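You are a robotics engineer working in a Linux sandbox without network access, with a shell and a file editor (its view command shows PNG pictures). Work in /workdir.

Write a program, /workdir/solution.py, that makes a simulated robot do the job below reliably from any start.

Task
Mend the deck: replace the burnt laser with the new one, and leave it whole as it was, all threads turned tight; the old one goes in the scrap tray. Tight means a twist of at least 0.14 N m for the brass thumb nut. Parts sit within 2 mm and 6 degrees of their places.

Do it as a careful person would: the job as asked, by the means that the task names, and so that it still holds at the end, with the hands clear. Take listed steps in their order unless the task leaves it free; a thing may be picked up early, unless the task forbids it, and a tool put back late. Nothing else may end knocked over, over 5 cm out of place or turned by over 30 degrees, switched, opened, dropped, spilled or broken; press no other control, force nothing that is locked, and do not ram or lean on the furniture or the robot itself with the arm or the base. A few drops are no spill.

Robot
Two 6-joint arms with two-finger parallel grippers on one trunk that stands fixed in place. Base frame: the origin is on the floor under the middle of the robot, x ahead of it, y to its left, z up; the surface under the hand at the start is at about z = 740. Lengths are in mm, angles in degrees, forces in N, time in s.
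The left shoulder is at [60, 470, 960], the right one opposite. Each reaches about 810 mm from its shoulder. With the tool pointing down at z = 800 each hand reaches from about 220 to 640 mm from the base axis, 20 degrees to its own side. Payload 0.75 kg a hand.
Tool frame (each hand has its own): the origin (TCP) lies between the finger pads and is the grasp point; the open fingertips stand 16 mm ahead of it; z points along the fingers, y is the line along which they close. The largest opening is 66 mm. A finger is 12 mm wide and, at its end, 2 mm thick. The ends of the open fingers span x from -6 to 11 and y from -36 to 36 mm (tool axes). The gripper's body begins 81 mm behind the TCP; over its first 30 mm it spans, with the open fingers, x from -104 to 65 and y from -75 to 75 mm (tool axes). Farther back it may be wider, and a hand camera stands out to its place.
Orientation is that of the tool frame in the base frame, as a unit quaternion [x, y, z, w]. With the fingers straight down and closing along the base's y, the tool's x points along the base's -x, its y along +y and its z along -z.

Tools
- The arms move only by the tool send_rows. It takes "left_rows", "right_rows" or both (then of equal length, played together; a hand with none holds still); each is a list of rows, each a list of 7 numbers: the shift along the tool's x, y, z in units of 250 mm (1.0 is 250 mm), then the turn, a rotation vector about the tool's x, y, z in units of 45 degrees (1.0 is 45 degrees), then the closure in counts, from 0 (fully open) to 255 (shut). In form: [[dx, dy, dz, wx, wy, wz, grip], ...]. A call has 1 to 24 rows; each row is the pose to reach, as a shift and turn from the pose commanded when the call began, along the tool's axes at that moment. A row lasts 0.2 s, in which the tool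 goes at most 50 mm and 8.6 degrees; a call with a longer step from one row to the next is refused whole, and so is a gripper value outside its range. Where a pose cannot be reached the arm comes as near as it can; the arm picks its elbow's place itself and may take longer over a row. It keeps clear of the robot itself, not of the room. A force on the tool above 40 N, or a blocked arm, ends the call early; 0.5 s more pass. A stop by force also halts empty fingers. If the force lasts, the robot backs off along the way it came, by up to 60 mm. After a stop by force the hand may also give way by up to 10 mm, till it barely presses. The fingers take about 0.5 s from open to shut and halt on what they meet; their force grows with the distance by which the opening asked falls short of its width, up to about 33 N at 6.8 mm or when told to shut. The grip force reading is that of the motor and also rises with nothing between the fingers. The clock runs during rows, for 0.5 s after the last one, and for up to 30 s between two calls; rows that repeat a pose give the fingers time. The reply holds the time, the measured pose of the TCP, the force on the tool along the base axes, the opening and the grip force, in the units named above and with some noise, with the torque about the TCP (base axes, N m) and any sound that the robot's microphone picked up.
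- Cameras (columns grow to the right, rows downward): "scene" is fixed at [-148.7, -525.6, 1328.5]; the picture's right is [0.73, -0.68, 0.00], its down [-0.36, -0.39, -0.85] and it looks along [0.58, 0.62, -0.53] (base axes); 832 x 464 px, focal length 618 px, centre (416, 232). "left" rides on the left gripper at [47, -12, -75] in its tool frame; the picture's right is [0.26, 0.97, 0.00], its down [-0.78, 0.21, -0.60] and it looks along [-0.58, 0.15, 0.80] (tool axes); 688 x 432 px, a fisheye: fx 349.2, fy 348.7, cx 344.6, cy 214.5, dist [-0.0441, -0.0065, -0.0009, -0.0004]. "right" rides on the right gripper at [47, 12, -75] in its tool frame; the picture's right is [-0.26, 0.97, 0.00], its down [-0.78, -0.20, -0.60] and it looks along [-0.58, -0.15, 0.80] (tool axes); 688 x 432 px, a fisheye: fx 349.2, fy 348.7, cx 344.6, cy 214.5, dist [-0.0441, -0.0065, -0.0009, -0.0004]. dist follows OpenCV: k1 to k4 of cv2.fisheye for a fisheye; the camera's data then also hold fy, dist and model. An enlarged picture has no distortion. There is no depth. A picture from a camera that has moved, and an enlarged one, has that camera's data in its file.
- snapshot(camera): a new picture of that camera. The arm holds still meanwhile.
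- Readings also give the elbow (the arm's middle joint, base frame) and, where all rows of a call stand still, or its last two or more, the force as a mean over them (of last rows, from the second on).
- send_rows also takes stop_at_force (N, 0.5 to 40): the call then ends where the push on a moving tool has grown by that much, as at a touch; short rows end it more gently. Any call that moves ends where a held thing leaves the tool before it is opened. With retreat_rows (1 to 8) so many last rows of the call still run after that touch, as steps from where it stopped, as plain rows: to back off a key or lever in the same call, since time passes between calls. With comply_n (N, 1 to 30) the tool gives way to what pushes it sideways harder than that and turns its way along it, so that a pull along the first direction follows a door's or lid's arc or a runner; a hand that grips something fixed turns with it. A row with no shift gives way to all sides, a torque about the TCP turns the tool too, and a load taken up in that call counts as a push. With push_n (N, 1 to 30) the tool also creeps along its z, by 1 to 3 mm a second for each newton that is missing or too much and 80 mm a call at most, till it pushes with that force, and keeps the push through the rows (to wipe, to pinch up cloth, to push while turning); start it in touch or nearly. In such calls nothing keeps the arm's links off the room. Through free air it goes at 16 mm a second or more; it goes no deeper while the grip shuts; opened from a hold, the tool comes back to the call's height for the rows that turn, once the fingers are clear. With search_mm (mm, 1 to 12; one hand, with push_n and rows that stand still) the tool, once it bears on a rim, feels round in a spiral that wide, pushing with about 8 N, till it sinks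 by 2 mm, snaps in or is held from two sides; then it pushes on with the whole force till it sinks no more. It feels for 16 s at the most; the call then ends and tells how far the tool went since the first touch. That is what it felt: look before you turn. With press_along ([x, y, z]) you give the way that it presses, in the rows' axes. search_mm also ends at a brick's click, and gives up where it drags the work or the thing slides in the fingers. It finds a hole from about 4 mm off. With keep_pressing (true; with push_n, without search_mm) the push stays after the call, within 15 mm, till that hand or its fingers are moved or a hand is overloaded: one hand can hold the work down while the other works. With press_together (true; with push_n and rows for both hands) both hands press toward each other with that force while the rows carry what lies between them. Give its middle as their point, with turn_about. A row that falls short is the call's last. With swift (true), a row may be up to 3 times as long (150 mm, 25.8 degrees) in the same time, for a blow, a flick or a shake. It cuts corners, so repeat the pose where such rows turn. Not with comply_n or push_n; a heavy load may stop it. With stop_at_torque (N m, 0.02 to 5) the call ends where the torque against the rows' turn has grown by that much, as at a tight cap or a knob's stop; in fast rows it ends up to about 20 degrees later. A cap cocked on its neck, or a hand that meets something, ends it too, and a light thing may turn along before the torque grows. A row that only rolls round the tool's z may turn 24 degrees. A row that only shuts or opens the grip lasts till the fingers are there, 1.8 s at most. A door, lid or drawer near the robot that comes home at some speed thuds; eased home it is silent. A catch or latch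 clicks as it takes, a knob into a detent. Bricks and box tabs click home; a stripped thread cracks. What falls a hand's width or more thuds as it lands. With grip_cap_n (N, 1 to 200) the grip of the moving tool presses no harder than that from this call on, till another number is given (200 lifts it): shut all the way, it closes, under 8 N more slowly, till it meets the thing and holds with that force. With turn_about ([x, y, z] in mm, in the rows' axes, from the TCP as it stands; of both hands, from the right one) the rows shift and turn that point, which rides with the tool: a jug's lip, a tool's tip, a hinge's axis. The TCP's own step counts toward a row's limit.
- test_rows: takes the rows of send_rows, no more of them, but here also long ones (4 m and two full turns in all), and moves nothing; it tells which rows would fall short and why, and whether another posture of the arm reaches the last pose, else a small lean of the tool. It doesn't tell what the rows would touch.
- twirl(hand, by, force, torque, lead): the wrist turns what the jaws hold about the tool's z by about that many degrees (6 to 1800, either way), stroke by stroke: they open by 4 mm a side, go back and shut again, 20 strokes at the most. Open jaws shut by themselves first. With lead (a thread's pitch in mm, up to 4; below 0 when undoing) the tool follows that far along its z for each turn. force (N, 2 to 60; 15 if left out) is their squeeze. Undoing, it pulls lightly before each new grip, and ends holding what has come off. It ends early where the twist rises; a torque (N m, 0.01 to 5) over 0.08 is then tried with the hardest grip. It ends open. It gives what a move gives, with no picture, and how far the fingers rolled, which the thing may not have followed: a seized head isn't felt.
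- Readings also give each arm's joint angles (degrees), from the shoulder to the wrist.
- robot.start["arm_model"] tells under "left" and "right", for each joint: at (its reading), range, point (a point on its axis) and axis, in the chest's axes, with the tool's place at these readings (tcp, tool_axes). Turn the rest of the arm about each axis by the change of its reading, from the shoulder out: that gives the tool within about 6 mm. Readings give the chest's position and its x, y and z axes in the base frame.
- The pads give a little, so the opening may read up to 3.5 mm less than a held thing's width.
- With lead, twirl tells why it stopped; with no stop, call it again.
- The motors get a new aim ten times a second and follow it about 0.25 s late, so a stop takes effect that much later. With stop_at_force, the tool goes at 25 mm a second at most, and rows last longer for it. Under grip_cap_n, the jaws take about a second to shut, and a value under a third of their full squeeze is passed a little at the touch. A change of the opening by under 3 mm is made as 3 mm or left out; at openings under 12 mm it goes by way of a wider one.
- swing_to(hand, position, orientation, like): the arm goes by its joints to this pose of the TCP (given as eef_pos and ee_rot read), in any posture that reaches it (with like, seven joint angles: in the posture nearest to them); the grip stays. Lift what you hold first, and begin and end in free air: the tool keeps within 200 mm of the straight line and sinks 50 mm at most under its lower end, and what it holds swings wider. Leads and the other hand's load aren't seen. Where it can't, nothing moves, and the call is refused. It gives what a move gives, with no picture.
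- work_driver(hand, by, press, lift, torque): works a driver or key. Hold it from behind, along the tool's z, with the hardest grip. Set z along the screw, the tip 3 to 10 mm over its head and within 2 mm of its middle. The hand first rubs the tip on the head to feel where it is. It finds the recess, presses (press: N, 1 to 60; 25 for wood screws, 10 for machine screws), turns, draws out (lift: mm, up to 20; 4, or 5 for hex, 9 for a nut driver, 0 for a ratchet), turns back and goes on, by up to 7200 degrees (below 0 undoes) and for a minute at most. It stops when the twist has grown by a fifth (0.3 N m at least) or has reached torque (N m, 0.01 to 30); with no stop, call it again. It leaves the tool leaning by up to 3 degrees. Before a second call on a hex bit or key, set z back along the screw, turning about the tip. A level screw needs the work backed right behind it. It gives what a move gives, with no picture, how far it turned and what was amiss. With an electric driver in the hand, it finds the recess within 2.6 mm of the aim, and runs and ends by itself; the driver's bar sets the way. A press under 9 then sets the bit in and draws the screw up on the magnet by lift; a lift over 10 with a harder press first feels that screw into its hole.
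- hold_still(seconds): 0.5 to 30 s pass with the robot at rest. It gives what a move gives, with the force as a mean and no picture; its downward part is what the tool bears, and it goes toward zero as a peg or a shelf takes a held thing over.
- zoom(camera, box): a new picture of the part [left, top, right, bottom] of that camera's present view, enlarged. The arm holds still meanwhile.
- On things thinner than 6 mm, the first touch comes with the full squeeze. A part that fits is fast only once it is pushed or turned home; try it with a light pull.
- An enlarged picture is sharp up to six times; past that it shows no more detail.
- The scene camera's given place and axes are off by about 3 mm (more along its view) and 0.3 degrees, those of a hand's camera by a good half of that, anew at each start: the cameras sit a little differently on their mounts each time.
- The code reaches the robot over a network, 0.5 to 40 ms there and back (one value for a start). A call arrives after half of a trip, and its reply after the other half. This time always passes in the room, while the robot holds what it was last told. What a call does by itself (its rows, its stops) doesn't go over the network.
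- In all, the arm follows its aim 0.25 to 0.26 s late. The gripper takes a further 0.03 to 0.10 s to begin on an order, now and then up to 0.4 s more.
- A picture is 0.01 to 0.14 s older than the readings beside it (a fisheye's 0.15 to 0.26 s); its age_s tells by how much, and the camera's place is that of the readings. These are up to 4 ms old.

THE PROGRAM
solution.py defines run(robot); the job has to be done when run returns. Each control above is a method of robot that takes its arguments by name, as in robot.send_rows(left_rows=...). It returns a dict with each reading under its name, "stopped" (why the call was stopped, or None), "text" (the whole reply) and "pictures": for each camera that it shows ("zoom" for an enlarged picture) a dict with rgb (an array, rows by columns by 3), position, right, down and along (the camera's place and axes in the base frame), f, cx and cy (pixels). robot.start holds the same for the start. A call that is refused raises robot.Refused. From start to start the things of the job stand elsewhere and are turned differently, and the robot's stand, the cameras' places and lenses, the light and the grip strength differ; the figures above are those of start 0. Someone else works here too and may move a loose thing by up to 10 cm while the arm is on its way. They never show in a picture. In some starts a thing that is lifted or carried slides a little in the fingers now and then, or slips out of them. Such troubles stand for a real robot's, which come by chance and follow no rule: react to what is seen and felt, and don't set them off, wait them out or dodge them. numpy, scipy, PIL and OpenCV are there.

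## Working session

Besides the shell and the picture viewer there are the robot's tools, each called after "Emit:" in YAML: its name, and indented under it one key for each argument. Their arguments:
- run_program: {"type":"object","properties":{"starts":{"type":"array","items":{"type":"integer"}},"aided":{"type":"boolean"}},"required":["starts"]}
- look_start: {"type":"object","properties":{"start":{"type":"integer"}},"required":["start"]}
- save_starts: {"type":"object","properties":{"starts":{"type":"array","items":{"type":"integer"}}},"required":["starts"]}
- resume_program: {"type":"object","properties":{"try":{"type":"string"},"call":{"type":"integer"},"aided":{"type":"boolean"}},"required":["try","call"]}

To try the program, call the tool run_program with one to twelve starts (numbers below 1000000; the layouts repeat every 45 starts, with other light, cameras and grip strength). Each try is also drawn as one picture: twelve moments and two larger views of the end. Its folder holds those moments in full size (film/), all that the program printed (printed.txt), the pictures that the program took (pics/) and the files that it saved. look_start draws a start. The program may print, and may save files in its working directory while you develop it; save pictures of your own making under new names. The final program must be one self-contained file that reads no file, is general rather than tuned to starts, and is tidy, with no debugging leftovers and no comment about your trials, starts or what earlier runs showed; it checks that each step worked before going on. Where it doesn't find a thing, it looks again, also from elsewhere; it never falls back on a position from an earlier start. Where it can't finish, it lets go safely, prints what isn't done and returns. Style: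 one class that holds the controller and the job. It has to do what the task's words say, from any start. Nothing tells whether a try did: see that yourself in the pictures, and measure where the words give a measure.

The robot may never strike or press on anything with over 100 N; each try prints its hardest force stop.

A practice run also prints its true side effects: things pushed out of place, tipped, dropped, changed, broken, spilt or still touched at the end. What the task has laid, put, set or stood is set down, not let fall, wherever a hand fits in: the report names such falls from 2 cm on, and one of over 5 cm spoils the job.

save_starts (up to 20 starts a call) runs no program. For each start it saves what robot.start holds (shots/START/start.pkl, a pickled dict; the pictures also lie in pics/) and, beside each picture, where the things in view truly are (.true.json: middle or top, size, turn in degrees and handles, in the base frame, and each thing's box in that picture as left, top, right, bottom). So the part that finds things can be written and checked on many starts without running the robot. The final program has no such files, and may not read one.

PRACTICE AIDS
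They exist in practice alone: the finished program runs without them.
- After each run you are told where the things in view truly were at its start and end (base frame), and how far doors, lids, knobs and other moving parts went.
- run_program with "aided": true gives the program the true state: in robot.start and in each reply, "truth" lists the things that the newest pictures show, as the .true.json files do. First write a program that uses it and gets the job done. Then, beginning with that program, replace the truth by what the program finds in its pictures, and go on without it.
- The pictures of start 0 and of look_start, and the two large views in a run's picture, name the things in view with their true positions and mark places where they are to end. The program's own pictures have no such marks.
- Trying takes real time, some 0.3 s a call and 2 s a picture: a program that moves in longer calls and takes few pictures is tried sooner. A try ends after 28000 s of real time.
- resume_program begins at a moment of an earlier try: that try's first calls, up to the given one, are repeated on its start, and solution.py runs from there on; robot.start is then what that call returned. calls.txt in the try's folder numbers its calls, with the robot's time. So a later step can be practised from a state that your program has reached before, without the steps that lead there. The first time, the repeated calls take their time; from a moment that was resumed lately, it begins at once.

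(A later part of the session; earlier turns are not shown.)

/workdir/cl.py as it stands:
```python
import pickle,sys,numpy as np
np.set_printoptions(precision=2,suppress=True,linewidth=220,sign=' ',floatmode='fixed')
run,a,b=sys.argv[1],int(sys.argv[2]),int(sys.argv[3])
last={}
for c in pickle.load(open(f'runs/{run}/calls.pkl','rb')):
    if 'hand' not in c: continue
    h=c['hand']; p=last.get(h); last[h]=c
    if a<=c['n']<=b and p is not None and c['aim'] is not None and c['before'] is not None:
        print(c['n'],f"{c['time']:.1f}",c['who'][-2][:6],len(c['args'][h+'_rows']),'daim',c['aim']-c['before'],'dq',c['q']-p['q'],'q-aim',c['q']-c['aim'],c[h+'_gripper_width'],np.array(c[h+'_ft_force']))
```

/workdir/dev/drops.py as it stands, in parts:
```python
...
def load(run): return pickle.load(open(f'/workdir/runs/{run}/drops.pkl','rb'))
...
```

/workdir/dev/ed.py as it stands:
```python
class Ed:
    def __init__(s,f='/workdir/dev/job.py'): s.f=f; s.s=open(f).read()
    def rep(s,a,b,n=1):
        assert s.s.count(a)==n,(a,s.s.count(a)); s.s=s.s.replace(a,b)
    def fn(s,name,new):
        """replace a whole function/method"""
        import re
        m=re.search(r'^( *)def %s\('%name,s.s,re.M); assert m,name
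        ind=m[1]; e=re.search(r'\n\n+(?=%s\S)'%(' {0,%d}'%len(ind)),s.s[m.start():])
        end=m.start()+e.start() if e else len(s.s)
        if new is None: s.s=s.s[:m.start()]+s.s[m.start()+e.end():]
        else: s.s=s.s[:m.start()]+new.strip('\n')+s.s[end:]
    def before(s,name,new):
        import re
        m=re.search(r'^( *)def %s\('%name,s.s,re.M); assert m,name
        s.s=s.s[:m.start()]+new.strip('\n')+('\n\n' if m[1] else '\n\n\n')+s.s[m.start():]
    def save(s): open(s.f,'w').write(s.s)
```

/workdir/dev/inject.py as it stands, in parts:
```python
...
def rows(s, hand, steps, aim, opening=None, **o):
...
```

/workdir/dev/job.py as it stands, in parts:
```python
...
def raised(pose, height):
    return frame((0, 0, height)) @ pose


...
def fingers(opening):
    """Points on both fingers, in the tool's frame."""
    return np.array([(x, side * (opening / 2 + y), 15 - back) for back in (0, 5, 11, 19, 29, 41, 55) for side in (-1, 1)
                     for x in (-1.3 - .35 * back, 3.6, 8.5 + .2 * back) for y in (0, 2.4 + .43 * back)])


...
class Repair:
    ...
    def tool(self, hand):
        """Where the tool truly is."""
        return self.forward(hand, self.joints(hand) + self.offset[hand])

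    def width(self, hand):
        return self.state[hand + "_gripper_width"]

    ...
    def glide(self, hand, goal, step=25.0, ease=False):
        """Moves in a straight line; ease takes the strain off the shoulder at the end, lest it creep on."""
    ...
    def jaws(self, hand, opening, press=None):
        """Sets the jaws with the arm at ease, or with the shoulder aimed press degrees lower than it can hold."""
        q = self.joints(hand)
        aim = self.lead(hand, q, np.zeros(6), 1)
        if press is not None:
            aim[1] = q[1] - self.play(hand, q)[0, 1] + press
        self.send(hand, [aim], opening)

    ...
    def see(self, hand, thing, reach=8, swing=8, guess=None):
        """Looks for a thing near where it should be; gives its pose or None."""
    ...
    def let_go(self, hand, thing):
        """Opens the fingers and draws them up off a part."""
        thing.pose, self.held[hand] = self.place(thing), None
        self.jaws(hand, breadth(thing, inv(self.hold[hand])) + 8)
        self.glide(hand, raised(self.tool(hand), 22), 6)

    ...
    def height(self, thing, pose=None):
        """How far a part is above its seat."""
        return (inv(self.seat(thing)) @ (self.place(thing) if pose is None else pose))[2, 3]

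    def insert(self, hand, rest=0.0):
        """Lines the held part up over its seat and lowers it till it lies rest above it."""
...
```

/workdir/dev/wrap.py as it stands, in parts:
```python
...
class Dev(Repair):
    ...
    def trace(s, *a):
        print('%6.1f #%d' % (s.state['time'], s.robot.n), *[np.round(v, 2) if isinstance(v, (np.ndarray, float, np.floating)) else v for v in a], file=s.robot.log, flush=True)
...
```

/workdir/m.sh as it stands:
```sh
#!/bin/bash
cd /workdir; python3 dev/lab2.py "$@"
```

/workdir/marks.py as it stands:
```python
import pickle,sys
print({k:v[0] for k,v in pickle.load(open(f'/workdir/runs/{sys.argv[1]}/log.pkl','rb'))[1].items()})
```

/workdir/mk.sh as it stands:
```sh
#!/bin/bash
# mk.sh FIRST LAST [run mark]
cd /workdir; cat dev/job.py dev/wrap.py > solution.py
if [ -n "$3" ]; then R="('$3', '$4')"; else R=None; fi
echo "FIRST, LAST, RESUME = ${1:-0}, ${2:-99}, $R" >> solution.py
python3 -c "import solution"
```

```bash
cd /workdir && grep -n "install clip" -A42 runs/047_start35/trace.txt | cut -c1-170; grep -n "recover" -B12 runs/047_start35/trace.txt | tail -14 | cut -c1-170; grep -h -c "heard: snap'" runs/047*/trace.txt
```

```text
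169: 474.6 #330 ===== install clip
170- 474.6 #330 grasp clip [(0, 'right', np.float64(0.0))]
171- 479.3 #334 see clip 0.86 [ 0.97 -1.71 -0.24] [-0.36 -0.1   0.1 ]
172- 482.2 #337 see clip 0.85 [ 0.   -0.29  0.72] [0.14 0.11 0.03]
173- 483.8 #338 settle 0 [ 0.15 -0.62 -0.43 -0.    0.03  0.42]
174- 485.5 #339 clasp clip 57.3
175- 487.9 #342 see clip 0.79 [ 0.11 -0.91  0.1 ] [-0.25 -0.47 -0.22]
176- 492.6 #346 see clip 0.75 [ 0.    0.13 -0.05] [ 0.27 -0.07  0.03]
177- 492.6 #347 deck right 8 0.67 [ 0.11 -0.77  0.09] [-0.07 -0.01  0.09]
178- 492.6 #347     est [364.69 -39.31] 0.71 true ([362.0, -39.0], 1.0) [ 1.33 -0.61  1.24 -2.33 -3.07 -0.28]
179- 496.4 #350 deck right 8 0.62 [ 0.02  0.2  -0.07] [0.05 0.03 0.  ]
180- 496.4 #350     est [364.75 -39.38] 0.73 true ([362.0, -39.0], 1.0) [ 1.34 -0.63  1.27 -2.38 -3.06 -0.27]
181- 496.4 #351 see clip 0.68 [-0.02 -0.08  0.04] [ 0.13 -0.13 -0.02]
182- 500.4 #356 settle 5 [ 0.14 -0.33  0.22 -0.08  0.48  0.01]
183- 501.4 #358 deck right 8 0.62 [ 0.1  -0.05  0.14] [ 0.    0.05 -0.07]
184- 501.4 #358     est [364.88 -39.43] 0.73 true ([362.0, -39.0], 1.0) [ 1.35 -0.63  1.3  -2.43 -3.11 -0.31]
185- 501.4 #359 see clip 0.68 [-0.01 -0.   -0.  ] [ 0.17 -0.11 -0.06]
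186- 503.1 #361 settle 2 [-0.28 -0.25  1.05 -0.08  0.63 -0.15]
187- 504.2 #363 deck right 8 0.62 [-0.06  0.01 -0.03] [-0.06  0.01  0.02]
188- 504.2 #363     est [364.97 -39.34] 0.73 true ([362.0, -39.0], 1.0) [ 1.32 -0.65  1.33 -2.39 -3.19 -0.32]
189- 504.2 #363 hover [-0.32 -0.3   1.16 -0.15  0.64 -0.13]
190- 506.2 #365 arc [-0.11  0.02 -3.94 -0.07  0.63 -0.15]
191- 508.4 #367 down clip [-0.53 -0.71 -3.59  0.1   0.32  0.04]
192- 510.3 #368 push 19 3.1 , 0.0, 0.0005], [0.0, 1.0, 0.0002], [-0.0005, -0.0002, 1.0]]
193- 512.3 #369 push 24 2.52 , 0.0, 0.0005], [0.0, 1.0, 0.0003], [-0.0005, -0.0003, 1.0]]
194- 514.2 #370 push 29 -3.53 , 0.0, 0.0006], [0.0, 1.0, 0.0003], [-0.0006, -0.0003, 1.0]]
195- 518.4 #375 deck right 8 0.63 [ 0.88  1.03 -0.19] [-0.02 -0.05  0.12]
196- 518.4 #375     est [365.33 -38.87] 0.77 true ([363.0, -38.0], 1.0) [ 1.31 -0.79  1.57 -2.33 -3.26 -0.28]
197- 518.4 #376 see clip 0.75 [-0.01  0.05  0.67] [-0.22 -0.12 -0.16]
198- 518.4 #376 ===== install bridge
199- 518.4 #376 grasp bridge [(0, 'right', np.float64(1.0))]
200- 522.4 #380 see bridge 0.73 [ 0.51 -1.74 -1.26] [ 0.42 -0.46  0.16]
201- 525.3 #383 see bridge 0.74 [ 0.05 -0.72  1.56] [-0.37  0.29 -0.12]
202- 527.9 #385 settle 1 [-0.96 -0.27 -0.56  0.02 -0.16 -0.14]
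203- 529.6 #386 clasp bridge 33.1
204- 532.1 #389 see bridge 0.74 [0.8  0.5  0.44] [-0.07  0.33  0.19]
205- 536.6 #393 see bridge 0.57 [ 0.03 -0.07 -0.06] [-0.23 -0.01 -0.01]
206- 536.6 #394 deck right 8 0.68 [-0.12  0.6  -0.32] [-0.06 -0.03  0.12]
207- 536.6 #394     est [366.43 -37.7 ] 0.85 true ([363.0, -38.0], 1.0) [ 1.2  -0.6   1.14 -2.27 -3.06 -0.37]
208- 539.8 #397 deck right 8 0.7 [ 0.41 -0.26  0.35] [ 0.21  0.05 -0.09]
209- 539.8 #397     est [366.51 -37.88] 0.86 true ([363.0, -38.0], 1.0) [ 1.32 -0.45  0.94 -2.45 -2.86 -0.28]
210- 539.8 #398 see bridge 0.58 [ 0.    0.06 -0.06] [ 0.28 -0.01  0.02]
211- 541.5 #400 settle 2 [-0.43  0.11 -0.32 -0.09 -0.01 -0.18]
--
312- 768.5 #592 settle 1 [ 0.05  0.25  0.39  0.01 -0.4  -0.16]
313- 769.7 #593 clasp left nut 20.3
314- 773.6 #594 stroke 469.18 20.3 0.02 77.44 False
315- 779.2 #598 see left nut 0.62 [ 0.15 -0.13  0.11] [ 0.02 -0.07  0.  ]
316- 779.2 #598 settle 0 [ 0.31  0.63  0.65 -0.12 -0.59  0.  ]
317- 780.5 #599 clasp left nut 20.7
318- 784.8 #600 stroke 803.92 20.3 0.03 74.83 False
319- 790.6 #604 see left nut 0.58 [-0.18  0.29  0.02] [ 0.04 -0.08  0.  ]
320- 792.2 #606 settle 2 [-0.24 -0.99  0.5  -0.25 -0.78  0.  ]
321- 793.4 #607 clasp left nut 20.7
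322- 797.8 #608 stroke 1138.82 20.7 0.05 76.15 False
323- 803.3 #612 see left nut 0.32 [ 0.4  -0.23  2.52] [ 0.03  0.02 -0.  ]
324: 803.3 #612 !!!!! recover [('new laser', [362.0, -64.0, 776.0], -90.0, 0), ('clamp bridge', [363.0, -38.0, 798.0], -90.0, 0), ('laser clip', [362.0, -74.0, 783.0], -9
1
1
1
0
1
1
1
1
```

```bash
cd /workdir && for t in "clip" "new laser" "bridge" "left nut" "right nut"; do echo $t; grep -h "down $t" runs/0[234]*/trace.txt | sed 's/.*\[//' | awk '{print $3}' | sort -n | tr '\n' ' '; echo; done; grep -h " push " runs/0[234]*/trace.txt | awk '{print $4, $5}' | sort -n | tr '\n' ';'; echo; grep -h "see .* nut" runs/04[37]*/trace.txt | awk '{print $6}' | sort -n | head -20 | tr '\n' ' '
```

```text
clip
-3.59 -3.33 -1.74 -1.69 -1.63 -1.63 -1.58 -1.53 -1.45 -1.43 -1.41 -1.24 -1.22 -1.2 -1.2 -1.05 -1.05 -0.97 -0.97 -0.96 -0.95 -0.94 -0.94 -0.93 -0.92 -0.9 -0.89 -0.88 -0.82 -0.79 -0.78 -0.73 -0.7 -0.67 -0.65 -0.61 -0.56 -0.46 -0.43 
new laser
-4.94 -0.93 -0.51 -0.43 -0.38 -0.36 -0.34 -0.12 -0.11 -0.1 -0.05 -0.04 0. 0.02 0.02 0.02 0.03 0.04 0.06 0.12 0.12 0.14 0.15 0.18 0.23 0.31 0.32 0.34 0.38 0.4 0.46 0.47 0.58 0.59 0.71 0.73 0.75 0.88 0.91 1.04 
bridge
-2.67 -0.98 -0.79 -0.51 -0.28 -0.2 -0.17 -0.16 -0.14 -0.14 -0.12 -0.11 -0.06 -0.03 -0.03 -0.02 -0.01 0. 0.07 0.08 0.09 0.09 0.11 0.11 0.12 0.16 0.18 0.2 0.25 0.31 0.35 0.41 0.41 0.45 0.56 0.62 0.68 0.93 
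left nut
-1.57 -1.4 -0.45 -0.31 -0.22 -0.2 -0.17 -0.14 -0.1 -0.09 -0.06 -0.06 -0.05 -0.04 0.02 0.04 0.05 0.05 0.06 0.06 0.08 0.09 0.11 0.13 0.15 0.18 0.22 0.24 0.26 0.31 0.36 0.37 0.44 0.54 0.56 0.67 0.75 
right nut
-3.85 -2.89 -2.8 -2.44 -0.86 -0.37 -0.34 -0.32 -0.32 -0.23 -0.23 -0.2 -0.19 -0.18 -0.17 -0.16 -0.16 -0.14 -0.12 -0.1 -0.09 -0.07 -0.02 0.01 0.02 0.03 0.06 0.1 0.15 0.16 0.17 0.2 0.24 0.25 0.26 0.27 0.28 0.44 0.71 0.85 1.3 
19 -0.07;19 -0.09;19 -0.1;19 -0.1;19 -0.15;19 -0.18;19 -0.2;19 -0.23;19 -0.23;19 -0.24;19 -0.27;19 -0.29;19 -0.3;19 -0.31;19 -0.33;19 -0.33;19 -0.37;19 -0.38;19 -0.4;19 -0.41;19 -0.43;19 -0.53;19 -0.63;19 -0.68;19 -0.7;19 -0.94;19 -0.95;19 -0.96;19 -0.98;19 -1.12;19 -1.25;19 0.0;19 0.04;19 0.21;19 0.25;19 0.35;19 0.36;19 2.32;19 3.1;24 -0.04;24 1.39;24 2.52;29 -3.53;29 -3.55;
0.32 0.38 0.39 0.4 0.41 0.42 0.42 0.43 0.43 0.44 0.44 0.44 0.44 0.44 0.45 0.46 0.46 0.46 0.46 0.47 
```

```bash
cd /workdir && python3 cl.py 047_start35 359 372; ./m.sh 047_start35 3 520 359 363 375 376 612 604
```

```text
360 502.4 send 1 daim [-0.26  0.73  0.00  0.00  0.02  0.06] dq [-0.02 -0.01 -0.04 -0.02 -0.07 -0.18] q-aim [ 0.15  0.34  0.34 -0.01  0.04 -0.11] 57.3 [-3.50 -3.00  3.00]
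361 503.1 send 1 daim [ 0.08  0.24  0.00  0.00  0.00 -0.05] dq [ 0.01  0.20 -0.18 -0.10  0.22  0.06] q-aim [ 0.08  0.30  0.16 -0.11  0.26  0.00] 57.3 [-7.30 -9.70  2.00]
364 505.2 send 2 daim [ 0.02  0.41  0.00 -0.01  0.12  0.00] dq [ 0.01  0.59  0.02 -0.03  0.08  0.02] q-aim [ 0.07  0.47  0.18 -0.13  0.23  0.02] 57.3 [ -8.40 -10.20   1.60]
365 506.2 send 2 daim [ 0.01  0.20  0.00 -0.03  0.08  0.00] dq [ 0.01  0.02  0.02 -0.01 -0.16  0.01] q-aim [ 0.07  0.29  0.20 -0.11 -0.01  0.03] 57.3 [ 1.10  1.30  4.40]
366 507.3 send 3 daim [-0.24  0.84 -0.93  0.66  0.00 -0.46] dq [-0.05  0.37 -0.66  0.16  0.62  0.05] q-aim [ 0.26 -0.17  0.47 -0.61  0.60  0.54] 57.3 [-10.30 -11.70   9.00]
372 516.0 send 2 daim [ 0.00  0.00  0.00  0.00  0.00  0.00] dq [ 0.03 -0.05 -0.08 -0.01  0.13 -0.12] q-aim [ 0.06  1.47  0.20 -0.01  0.15 -0.11] 65.9 [ 2.80  2.50 -0.70]
```

View /workdir/pics/m.png

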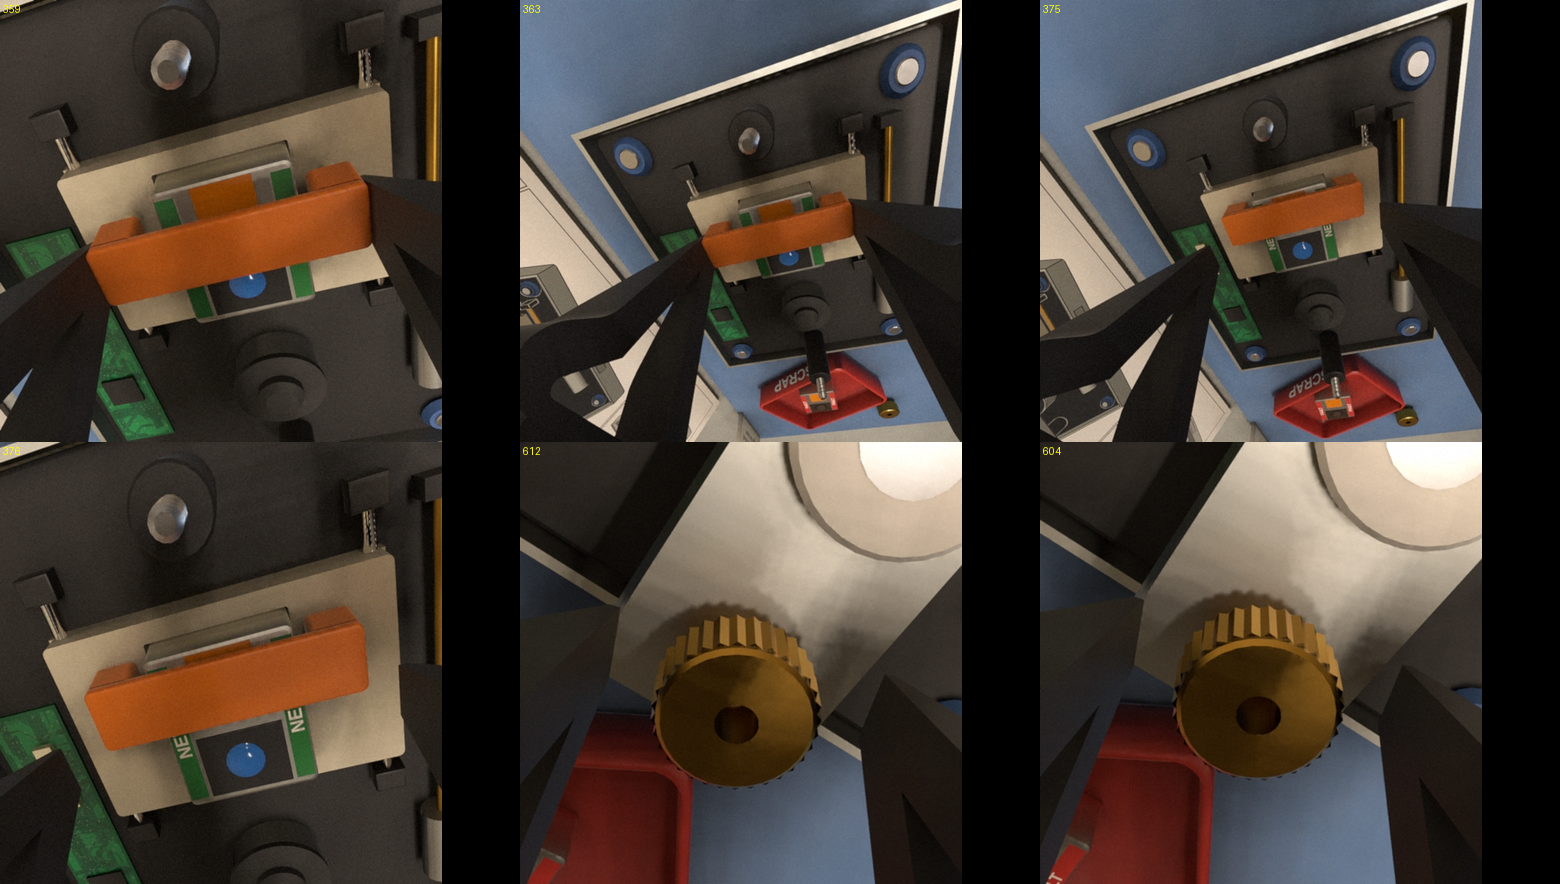

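```bash
cd /workdir && f=$(grep -l "push 29" runs/0[234]*/trace.txt); echo $f; for g in $f; do grep -h -B14 -A6 "push 29" $g | cut -c1-150; grep -h -A12 "take_off clip" $g | grep "see clip\|clasp"; done; python3 - <<'E'
import pickle,numpy as np
for c in pickle.load(open('/workdir/runs/047_start35/calls.pkl','rb')):
    if 364<=c['n']<=371: print(c['n'],c['name'],c['right_eef_pos'],c['right_ft_force'],c['right_torque'],c['right_gripper_width'],c['right_grasp_force'],c['extra'])
E
```

```text
runs/034_start70/trace.txt runs/047_start35/trace.txt
 386.2 #296 deck right 8 0.63 [ 0.22 -0.22  0.68] [ 0.08  0.07 -0.07]
 386.2 #296     est [363.61  13.45] 0.55 true ([363.0, 12.0], 1.0) [ 0.2   0.78 -1.25 -0.69  0.6  -1.41]
 390.0 #299 deck right 8 0.59 [ 0.04  0.51 -0.39] [ 0.12  0.08 -0.02]
 390.0 #299     est [363.72  13.25] 0.58 true ([363.0, 12.0], 1.0) [ 0.21  0.67 -1.14 -0.84  0.66 -1.38]
 390.0 #300 see clip 0.67 [-0.02 -0.12  0.07] [ 0.33 -0.2   0.11]
 396.5 #308 settle 7 [-0.3  -0.07 -1.03 -0.4   0.34 -0.04]
 397.6 #310 deck right 8 0.58 [-0.08  0.02  0.04] [-0.1   0.02  0.05]
 397.6 #310     est [363.8   13.31] 0.59 true ([363.0, 12.0], 1.0) [ 0.18  0.6  -1.   -0.8   0.47 -1.39]
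 397.6 #311 see clip 0.66 [ 0.02  0.05 -0.08] [-0.12 -0.21 -0.11]
 397.6 #311 hover [-0.16 -0.23 -1.55 -0.39  0.58  0.12]
 399.7 #313 arc [ 0.22  0.22 -6.86 -0.29  0.52  0.11]
 402.4 #315 down clip [-0.05  0.01 -3.33 -0.13  0.2   0.27]
 404.3 #316 push 19 2.32 , 0.0, 0.0005], [0.0, 1.0, 0.0003], [-0.0005, -0.0003, 1.0]]
 406.2 #317 push 24 1.39 , 0.0, 0.0005], [0.0, 1.0, 0.0003], [-0.0005, -0.0003, 1.0]]
 408.2 #318 push 29 -3.55 , 0.0, 0.0006], [0.0, 1.0, 0.0004], [-0.0006, -0.0004, 1.0]]
 412.4 #323 deck right 8 0.6 [0.69 0.98 0.18] [ 0.06 -0.03 -0.01]
 412.4 #323     est [364.1   13.66] 0.61 true ([363.0, 13.0], 1.0) [ 0.18  0.52 -0.79 -0.81  0.43 -1.42]
 412.4 #324 see clip 0.73 [-0.22 -0.03  0.52] [-0.16 -0.19 -0.06]
 412.4 #324 ===== install bridge
 423.2 #329 see bridge 0.82 [2.55 0.95 0.54] [ 0.13 -0.05  0.37]
 425.9 #332 see bridge 0.81 [-0.23 -0.13 -0.33] [ 0.01  0.12 -0.05]
 273.6 #188 clasp clip 57.4
 276.0 #191 see clip 0.61 [ 0.02 -0.15  1.47] [-0.05  0.02  0.06]
 286.3 #201 see clip 0.85 [-0.01  0.19  0.35] [-0.52 -0.3  -0.2 ]
 496.4 #350     est [364.75 -39.38] 0.73 true ([362.0, -39.0], 1.0) [ 1.34 -0.63  1.27 -2.38 -3.06 -0.27]
 496.4 #351 see clip 0.68 [-0.02 -0.08  0.04] [ 0.13 -0.13 -0.02]
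 500.4 #356 settle 5 [ 0.14 -0.33  0.22 -0.08  0.48  0.01]
 501.4 #358 deck right 8 0.62 [ 0.1  -0.05  0.14] [ 0.    0.05 -0.07]
 501.4 #358     est [364.88 -39.43] 0.73 true ([362.0, -39.0], 1.0) [ 1.35 -0.63  1.3  -2.43 -3.11 -0.31]
 501.4 #359 see clip 0.68 [-0.01 -0.   -0.  ] [ 0.17 -0.11 -0.06]
 503.1 #361 settle 2 [-0.28 -0.25  1.05 -0.08  0.63 -0.15]
 504.2 #363 deck right 8 0.62 [-0.06  0.01 -0.03] [-0.06  0.01  0.02]
 504.2 #363     est [364.97 -39.34] 0.73 true ([362.0, -39.0], 1.0) [ 1.32 -0.65  1.33 -2.39 -3.19 -0.32]
 504.2 #363 hover [-0.32 -0.3   1.16 -0.15  0.64 -0.13]
 506.2 #365 arc [-0.11  0.02 -3.94 -0.07  0.63 -0.15]
 508.4 #367 down clip [-0.53 -0.71 -3.59  0.1   0.32  0.04]
 510.3 #368 push 19 3.1 , 0.0, 0.0005], [0.0, 1.0, 0.0002], [-0.0005, -0.0002, 1.0]]
 512.3 #369 push 24 2.52 , 0.0, 0.0005], [0.0, 1.0, 0.0003], [-0.0005, -0.0003, 1.0]]
 514.2 #370 push 29 -3.53 , 0.0, 0.0006], [0.0, 1.0, 0.0003], [-0.0006, -0.0003, 1.0]]
 518.4 #375 deck right 8 0.63 [ 0.88  1.03 -0.19] [-0.02 -0.05  0.12]
 518.4 #375     est [365.33 -38.87] 0.77 true ([363.0, -38.0], 1.0) [ 1.31 -0.79  1.57 -2.33 -3.26 -0.28]
 518.4 #376 see clip 0.75 [-0.01  0.05  0.67] [-0.22 -0.12 -0.16]
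 518.4 #376 ===== install bridge
 518.4 #376 grasp bridge [(0, 'right', np.float64(1.0))]
 522.4 #380 see bridge 0.73 [ 0.51 -1.74 -1.26] [ 0.42 -0.46  0.16]
 271.0 #187 clasp clip 57.3
 273.4 #190 see clip 0.62 [ 0.4  -0.33  0.14] [-0.18 -0.23 -0.28]
 284.7 #200 see clip 0.86 [ 0.05  0.5  -0.2 ] [-0.16 -0.09  0.19]
364 send_rows [365.5, -78.3, 799.3] [-8.4, -10.2, 1.6] [0.2, -0.16, -0.04] 57.3 33.1 []
365 send_rows [365.7, -78.0, 799.0] [1.1, 1.3, 4.4] [-0.25, 0.24, 0.01] 57.3 32.9 []
366 send_rows [366.1, -77.3, 798.8] [-10.3, -11.7, 9.0] [-0.19, -0.17, -0.07] 57.3 33.5 []
367 hold_still [366.2, -77.2, 798.7] [-10.6, -12.9, 9.2] [-0.12, -0.24, -0.09] 57.3 33.2 []
368 send_rows [366.4, -77.1, 798.2] [-6.8, -11.1, 23.4] [-0.65, 0.26, -0.07] 57.3 33.2 []
369 send_rows [366.9, -76.3, 797.6] [-10.3, -13.1, 27.0] [-0.78, 0.44, 0.05] 57.3 32.9 []
370 send_rows [367.0, -74.0, 791.5] [-9.7, -14.2, 30.0] [-0.54, 0.62, 0.1] 57.3 32.9 []
371 swing_to [366.5, -73.9, 792.2] [-3.2, -3.3, 1.8] [0.25, -0.19, -0.02] 57.3 32.7 []
```

```bash
cd /workdir && python3 - <<'E'
import pickle,numpy as np,sys
sys.path.insert(0,'dev')
np.set_printoptions(precision=2,suppress=True,linewidth=200)
for run,a,b in (('047_start35',340,376),('034_start70',285,324),('047_start34',0,0)):
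    for v in pickle.load(open(f'runs/{run}/log.pkl','rb'))[0]:
        if a<=v['n']<=b:
            print(v['n'],[(x['name'][:10],x['centre'],x['yaw'],x.get('tilt')) for x in v['truth'] if 'centre' in x and x['name'] in('new laser','laser clip','drive deck chassis')], v['places']['clip'][:3,3]-v['deck'][:3,3])
E
grep -h "down new\|see new" runs/047_start35/trace.txt runs/034_start70/trace.txt | cut -c1-120
```

```text
342 [('new laser', [363.0, -65.0, 776.0], -89.0, 0), ('laser clip', [405.0, -312.0, 770.0], -90.0, 0), ('drive deck', [362.0, -39.0, 779.0], -89.0, 0)] [  42.46 -271.43   16.31]
346 [('new laser', [363.0, -65.0, 776.0], -89.0, 0), ('laser clip', [364.0, -76.0, 840.0], -90.0, 1), ('drive deck', [362.0, -39.0, 779.0], -89.0, 0)] [  2.48 -37.71  85.45]
347 [('new laser', [363.0, -65.0, 776.0], -89.0, 0), ('laser clip', [364.0, -76.0, 840.0], -90.0, 1), ('drive deck', [362.0, -39.0, 779.0], -89.0, 0)] [  2.49 -37.58  85.4 ]
350 [('new laser', [363.0, -65.0, 776.0], -89.0, 0), ('laser clip', [363.0, -76.0, 794.0], -89.0, 0), ('drive deck', [362.0, -39.0, 779.0], -89.0, 0)] [  0.7  -36.84  39.15]
351 [('new laser', [363.0, -65.0, 776.0], -89.0, 0), ('laser clip', [363.0, -76.0, 794.0], -89.0, 0), ('drive deck', [362.0, -39.0, 779.0], -89.0, 0)] [  0.68 -37.01  39.26]
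358 [('new laser', [363.0, -65.0, 776.0], -89.0, 0), ('laser clip', [363.0, -73.0, 792.0], -89.0, 1), ('drive deck', [362.0, -39.0, 779.0], -89.0, 0)] [  1.29 -34.2   37.39]
359 [('new laser', [363.0, -65.0, 776.0], -89.0, 0), ('laser clip', [363.0, -73.0, 792.0], -89.0, 1), ('drive deck', [362.0, -39.0, 779.0], -89.0, 0)] [  1.2  -34.15  37.26]
363 [('new laser', [363.0, -65.0, 776.0], -89.0, 0), ('laser clip', [364.0, -74.0, 791.0], -89.0, 1), ('drive deck', [362.0, -39.0, 779.0], -89.0, 0)] [  1.71 -34.38  36.36]
375 [('new laser', [363.0, -64.0, 776.0], -89.0, 0), ('laser clip', [364.0, -74.0, 783.0], -90.0, 0), ('drive deck', [363.0, -38.0, 779.0], -89.0, 0)] [  0.46 -36.    27.  ]
376 [('new laser', [363.0, -64.0, 776.0], -89.0, 0), ('laser clip', [364.0, -74.0, 783.0], -90.0, 0), ('drive deck', [363.0, -38.0, 779.0], -89.0, 0)] [  0.48 -36.    27.  ]
291 [('new laser', [362.0, -15.0, 776.0], -89.0, 0), ('laser clip', [282.0, -112.0, 769.0], -89.0, 0), ('drive deck', [363.0, 12.0, 779.0], -89.0, 0)] [ -80.45 -122.79   14.11]
295 [('new laser', [362.0, -15.0, 776.0], -89.0, 0), ('laser clip', [363.0, -26.0, 841.0], -89.0, 1), ('drive deck', [363.0, 12.0, 779.0], -89.0, 0)] [  0.98 -37.73  87.07]
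296 [('new laser', [362.0, -15.0, 776.0], -89.0, 0), ('laser clip', [363.0, -26.0, 841.0], -89.0, 1), ('drive deck', [363.0, 12.0, 779.0], -89.0, 0)] [  1.07 -37.49  86.88]
299 [('new laser', [362.0, -15.0, 776.0], -89.0, 0), ('laser clip', [362.0, -25.0, 797.0], -89.0, 1), ('drive deck', [363.0, 12.0, 779.0], -89.0, 0)] [ -0.79 -36.17  41.43]
300 [('new laser', [362.0, -15.0, 776.0], -89.0, 0), ('laser clip', [362.0, -25.0, 797.0], -89.0, 1), ('drive deck', [363.0, 12.0, 779.0], -89.0, 0)] [ -0.87 -36.59  41.9 ]
310 [('new laser', [362.0, -15.0, 776.0], -89.0, 0), ('laser clip', [364.0, -23.0, 794.0], -89.0, 1), ('drive deck', [363.0, 12.0, 779.0], -89.0, 0)] [  1.29 -34.51  39.24]
311 [('new laser', [362.0, -15.0, 776.0], -89.0, 0), ('laser clip', [364.0, -23.0, 794.0], -89.0, 1), ('drive deck', [363.0, 12.0, 779.0], -89.0, 0)] [  1.34 -34.61  39.14]
323 [('new laser', [363.0, -14.0, 776.0], -89.0, 0), ('laser clip', [363.0, -23.0, 783.0], -89.0, 0), ('drive deck', [363.0, 13.0, 779.0], -89.0, 0)] [  0.37 -36.    27.  ]
324 [('new laser', [363.0, -14.0, 776.0], -89.0, 0), ('laser clip', [363.0, -23.0, 783.0], -89.0, 0), ('drive deck', [363.0, 13.0, 779.0], -89.0, 0)] [  0.39 -36.    27.  ]
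 328.2 #230 see new laser 0.74 [-0.1   6.43 -1.69] [1.42 0.12 0.99]
 331.1 #233 see new laser 0.74 [-0.12  0.38  1.55] [-0.26  0.06 -0.1 ]
 336.8 #238 see new laser 0.74 [-0.39 -0.46  0.09] [-0.13 -0.15  0.01]
 343.7 #242 see new laser 0.75 [-0.04 -0.16  0.06] [-0.09  0.1   0.06]
 399.6 #262 see new laser 0.74 [ 0.84  0.38 -0.35] [-0.63 -1.3  -0.28]
 401.9 #265 see new laser 0.7 [-0.06 -0.25  0.33] [0.28 0.1  0.03]
 408.0 #271 see new laser 0.69 [-0.36 -0.01  0.16] [ 0.13  0.96 -0.61]
 426.5 #282 see new laser 0.73 [-0.46 -0.15 -0.23] [ 0.21 -0.18  0.2 ]
 435.2 #287 see new laser 0.76 [-0.37  0.48 -1.51] [0.9  0.73 0.11]
 438.1 #290 see new laser 0.75 [ 0.65 -0.22  1.36] [-0.17 -0.2  -0.05]
 445.3 #297 see new laser 0.74 [ 0.01 -0.16  0.32] [-0.21 -0.13 -0.15]
 452.6 #301 see new laser 0.74 [-0.06 -0.05  0.07] [-0.06  0.13  0.03]
 456.4 #306 see new laser 0.74 [-0.01 -0.   -0.  ] [-0.01  0.02  0.01]
 463.9 #317 see new laser 0.75 [ 0.01  0.03 -0.04] [ 0.05  0.   -0.03]
 471.1 #325 down new laser [-0.4  -0.49  0.73  0.04  0.18 -0.1 ]
 474.6 #330 see new laser 0.75 [-0.01  0.4  -0.51] [0.74 0.   0.13]
 327.1 #231 see new laser 0.72 [-1.05  0.02 -0.32] [ 2.06  0.25 -1.1 ]
 329.8 #234 see new laser 0.71 [-0.01 -0.18 -0.06] [-0.08  0.12  0.05]
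 335.5 #239 see new laser 0.71 [0.02 0.44 0.04] [-0.   -0.24  0.07]
 342.7 #243 see new laser 0.72 [-0.08 -0.16  0.19] [-0.21  0.14  0.07]
 346.6 #248 see new laser 0.73 [-0.03  0.   -0.02] [-0.02  0.11  0.03]
 353.9 #259 see new laser 0.72 [-0.   -0.01  0.01] [-0.03  0.01 -0.02]
 364.9 #272 down new laser [ 0.33  0.75  0.12 -0.23  0.25  0.15]
 368.6 #277 see new laser 0.73 [-0.3  -0.12 -0.68] [0.94 0.29 0.06]
```

```bash
cd /workdir && python3 - <<'E'
import sys; sys.path.insert(0,'dev')
from ed import Ed
e=Ed()
e.rep("if self.height(thing) > (rest + thing.entry) / 2 + .5:","if self.height(thing) > rest + 2.4:")
e.fn('snap_home','''
    def snap_home(self, hand):
        """Pushes the clip down till it is heard to snap; else lets it go, as it may have slid in the fingers."""
        for force in (19, 24, 29):
            self.rows(hand, np.zeros((7, 6)), None, push_n=force)
            self.trace("push", force, self.height(self.clip), self.state["text"][-60:])
            if "snap" in self.state["text"]:
                return
        self.let_go(hand, self.clip)
        raise RuntimeError("the clip did not snap home")
''')
e.save()
E
./mk.sh 8 9 047_start35 "install clip"; python3 marks.py 047_start35
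```

```text
{'survey': 0, 'draw_near': 24, 'take_off right nut': 24, 'take_off left nut': 87, 'take_off bridge': 154, 'take_off clip': 178, 'scrap': 200, 'install new laser': 224, 'recover 246': 246, 'install clip': 330, 'install bridge': 376, 'fasten right nut': 416, 'recover 429': 429, 'fasten left nut': 541, 'recover 613': 613, 'put_back': 666, 'empty_hands': 666, 'withdraw': 666}
```

Emit:
resume_program:
  try: "047_start35"
  call: 330
  aided: true

```text
start 35: the program ran to its end; ended at 552 s after 88 calls; force stops 0; side effects: none; picture: runs/048_start35/film.png
truly, at the start (base frame, mm): new laser middle [351.0, -273.0, 756.0], turned 20.0 degrees; clamp bridge middle [365.0, -40.0, 798.0], turned -90.0 degrees; laser clip middle [365.0, -76.0, 782.0], turned -90.0 degrees; brass thumb nut middle [365.0, 30.0, 808.0], turned -90.0 degrees; brass thumb nut middle [365.0, -110.0, 808.0], turned -90.0 degrees; burnt laser middle [365.0, -66.0, 776.0], turned -90.0 degrees; scrap tray top [369.0, 128.0, 752.0], turned 31.0 degrees; scrap tray middle [369.0, 128.0, 759.0], turned 31.0 degrees; drive deck chassis middle [365.0, -40.0, 779.0], turned -90.0 degrees; blue job tray middle [325.0, -40.0, 767.0], turned -90.0 degrees; leaflet middle [583.0, -61.0, 873.0], turned -90.0 degrees
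truly, at the end (base frame, mm): new laser middle [363.0, -65.0, 776.0], turned -89.0 degrees; clamp bridge middle [292.0, -233.0, 756.0], turned -90.0 degrees; laser clip middle [363.0, -75.0, 782.0], turned -89.0 degrees; brass thumb nut middle [302.0, 187.0, 755.0], turned 20.0 degrees; brass thumb nut middle [344.0, -166.0, 755.0], turned 20.0 degrees; burnt laser middle [371.0, 127.0, 760.0], turned -90.0 degrees; scrap tray top [369.0, 128.0, 752.0], turned 31.0 degrees; scrap tray middle [369.0, 128.0, 759.0], turned 31.0 degrees; drive deck chassis middle [363.0, -39.0, 779.0], turned -89.0 degrees; white parts box inner wall middle [272.0, -750.0, 741.0], turned to 0.0 degrees (shut 90.0, open 0.0); blue job tray middle [325.0, -40.0, 767.0], turned -90.0 degrees
truly, parts that move: white parts box inner wall turns from 90 (shut) to 0 (open) degrees: 0 at the start, 0 to 0 on the way, 0 at the end; white parts box wall top turns from 90 (shut) to 0 (open) degrees: -0 at the start, -0 to -0 on the way, -0 at the end
507 s: the clip did not enter its seat
525 s: the clip did not enter its seat
The deck is mended.
```

```bash
cd /workdir && grep -v " est " runs/048_start35/trace.txt | cut -c1-150
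```

```text
 474.8 #330 ===== install clip
 474.8 #330 grasp clip [(0, 'right', np.float64(0.0))]
 479.3 #334 see clip 0.86 [ 0.89 -2.16 -0.39] [-0.45 -0.23  0.02]
 482.2 #337 see clip 0.86 [-0.03  0.13  0.86] [0.25 0.16 0.16]
 483.9 #338 settle 0 [-0.83 -0.63 -0.98  0.02  0.27  0.21]
 485.6 #339 clasp clip 57.3
 487.9 #342 see clip 0.82 [ 0.59 -0.1   2.41] [-0.4   0.44 -0.6 ]
 492.6 #346 see clip 0.76 [-0.04  0.03  0.18] [0.36 0.6  0.47]
 492.6 #347 deck right 8 0.68 [-0.38 -0.21 -0.22] [-0.03  0.01  0.21]
 496.4 #350 deck right 8 0.63 [ 0.32 -0.44  0.33] [-0.01  0.01 -0.15]
 496.4 #351 see clip 0.69 [-0.   -0.1   0.02] [-0.03 -0.45 -0.22]
 501.1 #357 settle 6 [-0.14  0.12  0.23 -0.07  0.64  0.05]
 502.1 #359 deck right 8 0.62 [0.12 0.19 0.23] [0.12 0.06 0.  ]
 502.1 #360 see clip 0.69 [ 0.01  0.01 -0.06] [ 0.   -0.14 -0.1 ]
 502.1 #360 hover [0.   0.12 0.44 0.04 0.84 0.16]
 504.2 #362 arc [-0.33  0.08 -4.98  0.11  0.99  0.14]
 506.6 #364 down clip [-0.53 -0.35 -3.54 -0.1   0.27  0.49]
 506.6 #364 !!!!! recover [('new laser', [363.0, -65.0, 776.0], -89.0, 0), ('clamp bridge', [292.0, -233.0, 756.0], -90.0, 0), ('laser clip', [363.0, 
 509.9 #369 see clip 0.76 [ 0.04  0.12 -0.04] [0.07 0.24 0.08]
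 509.9 #370 deck right 8 0.67 [ 0.49  0.1  -0.46] [-0.1  -0.06  0.03]
 513.9 #373 deck right 8 0.63 [-0.31 -0.23  0.47] [ 0.06  0.07 -0.01]
 513.9 #374 see clip 0.68 [-0.06 -0.13  0.1 ] [ 0.01 -0.03  0.03]
 517.1 #378 settle 4 [ 0.39  0.16 -0.03  0.28  0.18 -0.06]
 518.2 #380 deck right 8 0.62 [ 0.05  0.13 -0.29] [-0.08 -0.07 -0.04]
 518.2 #381 see clip 0.69 [ 0.01 -0.01 -0.02] [-0.   -0.15 -0.08]
 519.9 #383 settle 2 [-0.39 -0.18 -0.99 -0.14  0.58  0.12]
 520.9 #385 deck right 8 0.62 [ 0.14 -0.3  -0.09] [-0.05  0.01  0.05]
 520.9 #385 hover [-0.1  -0.3  -0.54 -0.11  0.51  0.17]
 522.9 #387 arc [ 0.24 -0.31 -5.62 -0.11  0.42  0.24]
 525.4 #389 down clip [-0.52 -0.51 -3.45 -0.34  0.02  0.74]
 525.4 #389 !!!!! recover [('new laser', [363.0, -65.0, 776.0], -89.0, 0), ('clamp bridge', [292.0, -233.0, 756.0], -90.0, 0), ('laser clip', [363.0, 
 528.6 #394 see clip 0.75 [ 0.05  0.11 -0.02] [-0.    0.05 -0.01]
 528.6 #395 deck right 8 0.67 [-0.34  0.77  0.11] [0.15 0.04 0.11]
 532.4 #398 deck right 8 0.63 [ 0.24 -0.41 -0.04] [-0.05 -0.01 -0.05]
 532.4 #399 see clip 0.7 [-0.05 -0.13  0.06] [ 0.03 -0.05 -0.02]
 534.9 #402 settle 3 [-0.08  0.19 -0.95  0.   -0.08 -0.04]
 535.9 #404 deck right 8 0.62 [-0.13  0.    0.26] [-0.07 -0.02  0.07]
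 535.9 #405 see clip 0.69 [ 0.04  0.   -0.04] [-0.09 -0.12 -0.02]
 535.9 #405 hover [-0.31 -0.08 -0.61  0.02  0.02  0.05]
 538.0 #407 arc [ 0.04  0.25 -3.6   0.18 -0.07  0.19]
 540.2 #409 down clip [-0.48  0.31 -0.55  0.17  0.09  0.01]
   #410 send_rows ['heard: snap']
 542.1 #410 push 19 -0.41 5], [0.0, 1.0, 0.0002], [-0.0005, -0.0002, 1.0]]
heard: snap
 546.3 #415 deck right 8 0.63 [ 0.25  0.6  -0.16] [-0.   -0.01 -0.01]
 546.3 #416 see clip 0.75 [-0.07 -0.13 -0.58] [-0.36 -0.26  0.09]
 546.3 #416 ===== empty_hands
 546.3 #416 ===== withdraw
```

```bash
cd /workdir && ./m.sh 047_start35 2 800 330 350 190 342
```

```text
(no output)
```

View /workdir/pics/m.png

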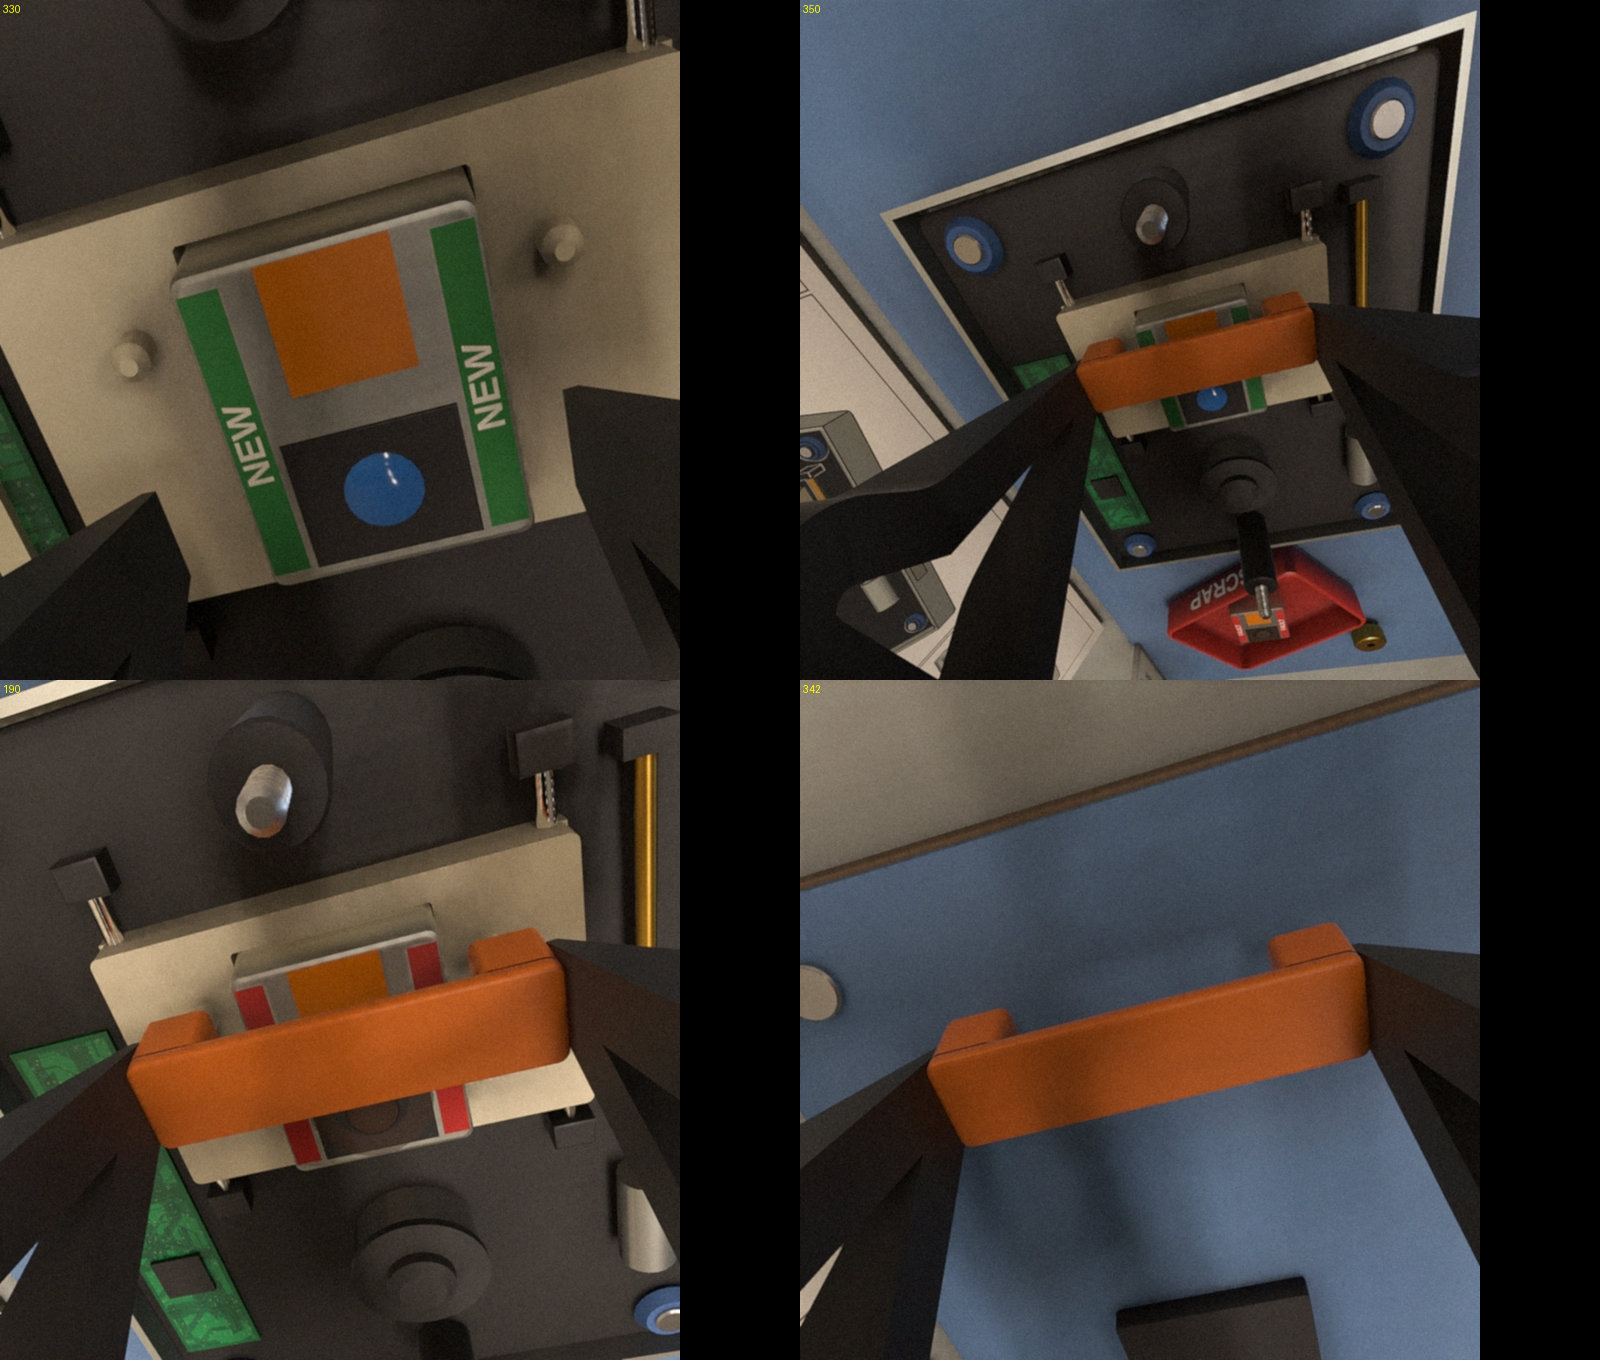

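```bash
cd /workdir && python3 - <<'E'
import sys; sys.path.insert(0,'dev')
from ed import Ed
e=Ed()
e.rep('''        if self.height(thing) > rest + 2.4:
''','''        if rest + 2.4 < self.height(thing) < thing.entry - 1.5:
            # A part that is caught in the mouth of its seat finds its own way once the fingers are loosened.
            low = raised(self.tool(hand), rest + .5 - self.height(thing))
            self.jaws(hand, self.width(hand) + 7)
            self.glide(hand, low, 2)
            self.jaws(hand, 0)
            self.see(hand, thing)
            self.trace("loosened", self.height(thing))
        if self.height(thing) > rest + 2.4:
''')
e.save()
E
./mk.sh 8 9 047_start35 "install clip"
```

```text
(no output)
```

Emit:
resume_program:
  try: "047_start35"
  call: 330
  aided: true

```text
start 35: the program ran to its end; ended at 525 s after 52 calls; force stops 0; side effects: none; picture: runs/049_start35/film.png
truly, at the start (base frame, mm): new laser middle [351.0, -273.0, 756.0], turned 20.0 degrees; clamp bridge middle [365.0, -40.0, 798.0], turned -90.0 degrees; laser clip middle [365.0, -76.0, 782.0], turned -90.0 degrees; brass thumb nut middle [365.0, 30.0, 808.0], turned -90.0 degrees; brass thumb nut middle [365.0, -110.0, 808.0], turned -90.0 degrees; burnt laser middle [365.0, -66.0, 776.0], turned -90.0 degrees; scrap tray top [369.0, 128.0, 752.0], turned 31.0 degrees; scrap tray middle [369.0, 128.0, 759.0], turned 31.0 degrees; drive deck chassis middle [365.0, -40.0, 779.0], turned -90.0 degrees; blue job tray middle [325.0, -40.0, 767.0], turned -90.0 degrees; leaflet middle [583.0, -61.0, 873.0], turned -90.0 degrees
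truly, at the end (base frame, mm): new laser middle [363.0, -65.0, 776.0], turned -89.0 degrees; clamp bridge middle [292.0, -233.0, 756.0], turned -90.0 degrees; laser clip middle [363.0, -75.0, 782.0], turned -89.0 degrees; brass thumb nut middle [302.0, 187.0, 755.0], turned 20.0 degrees; brass thumb nut middle [344.0, -166.0, 755.0], turned 20.0 degrees; burnt laser middle [371.0, 127.0, 760.0], turned -90.0 degrees; scrap tray top [369.0, 128.0, 752.0], turned 31.0 degrees; scrap tray middle [369.0, 128.0, 759.0], turned 31.0 degrees; drive deck chassis middle [363.0, -39.0, 779.0], turned -89.0 degrees; white parts box inner wall middle [272.0, -750.0, 741.0], turned to 0.0 degrees (shut 90.0, open 0.0); blue job tray middle [325.0, -40.0, 767.0], turned -90.0 degrees
truly, parts that move: white parts box inner wall turns from 90 (shut) to 0 (open) degrees: 0 at the start, 0 to 0 on the way, 0 at the end
The deck is mended.
```

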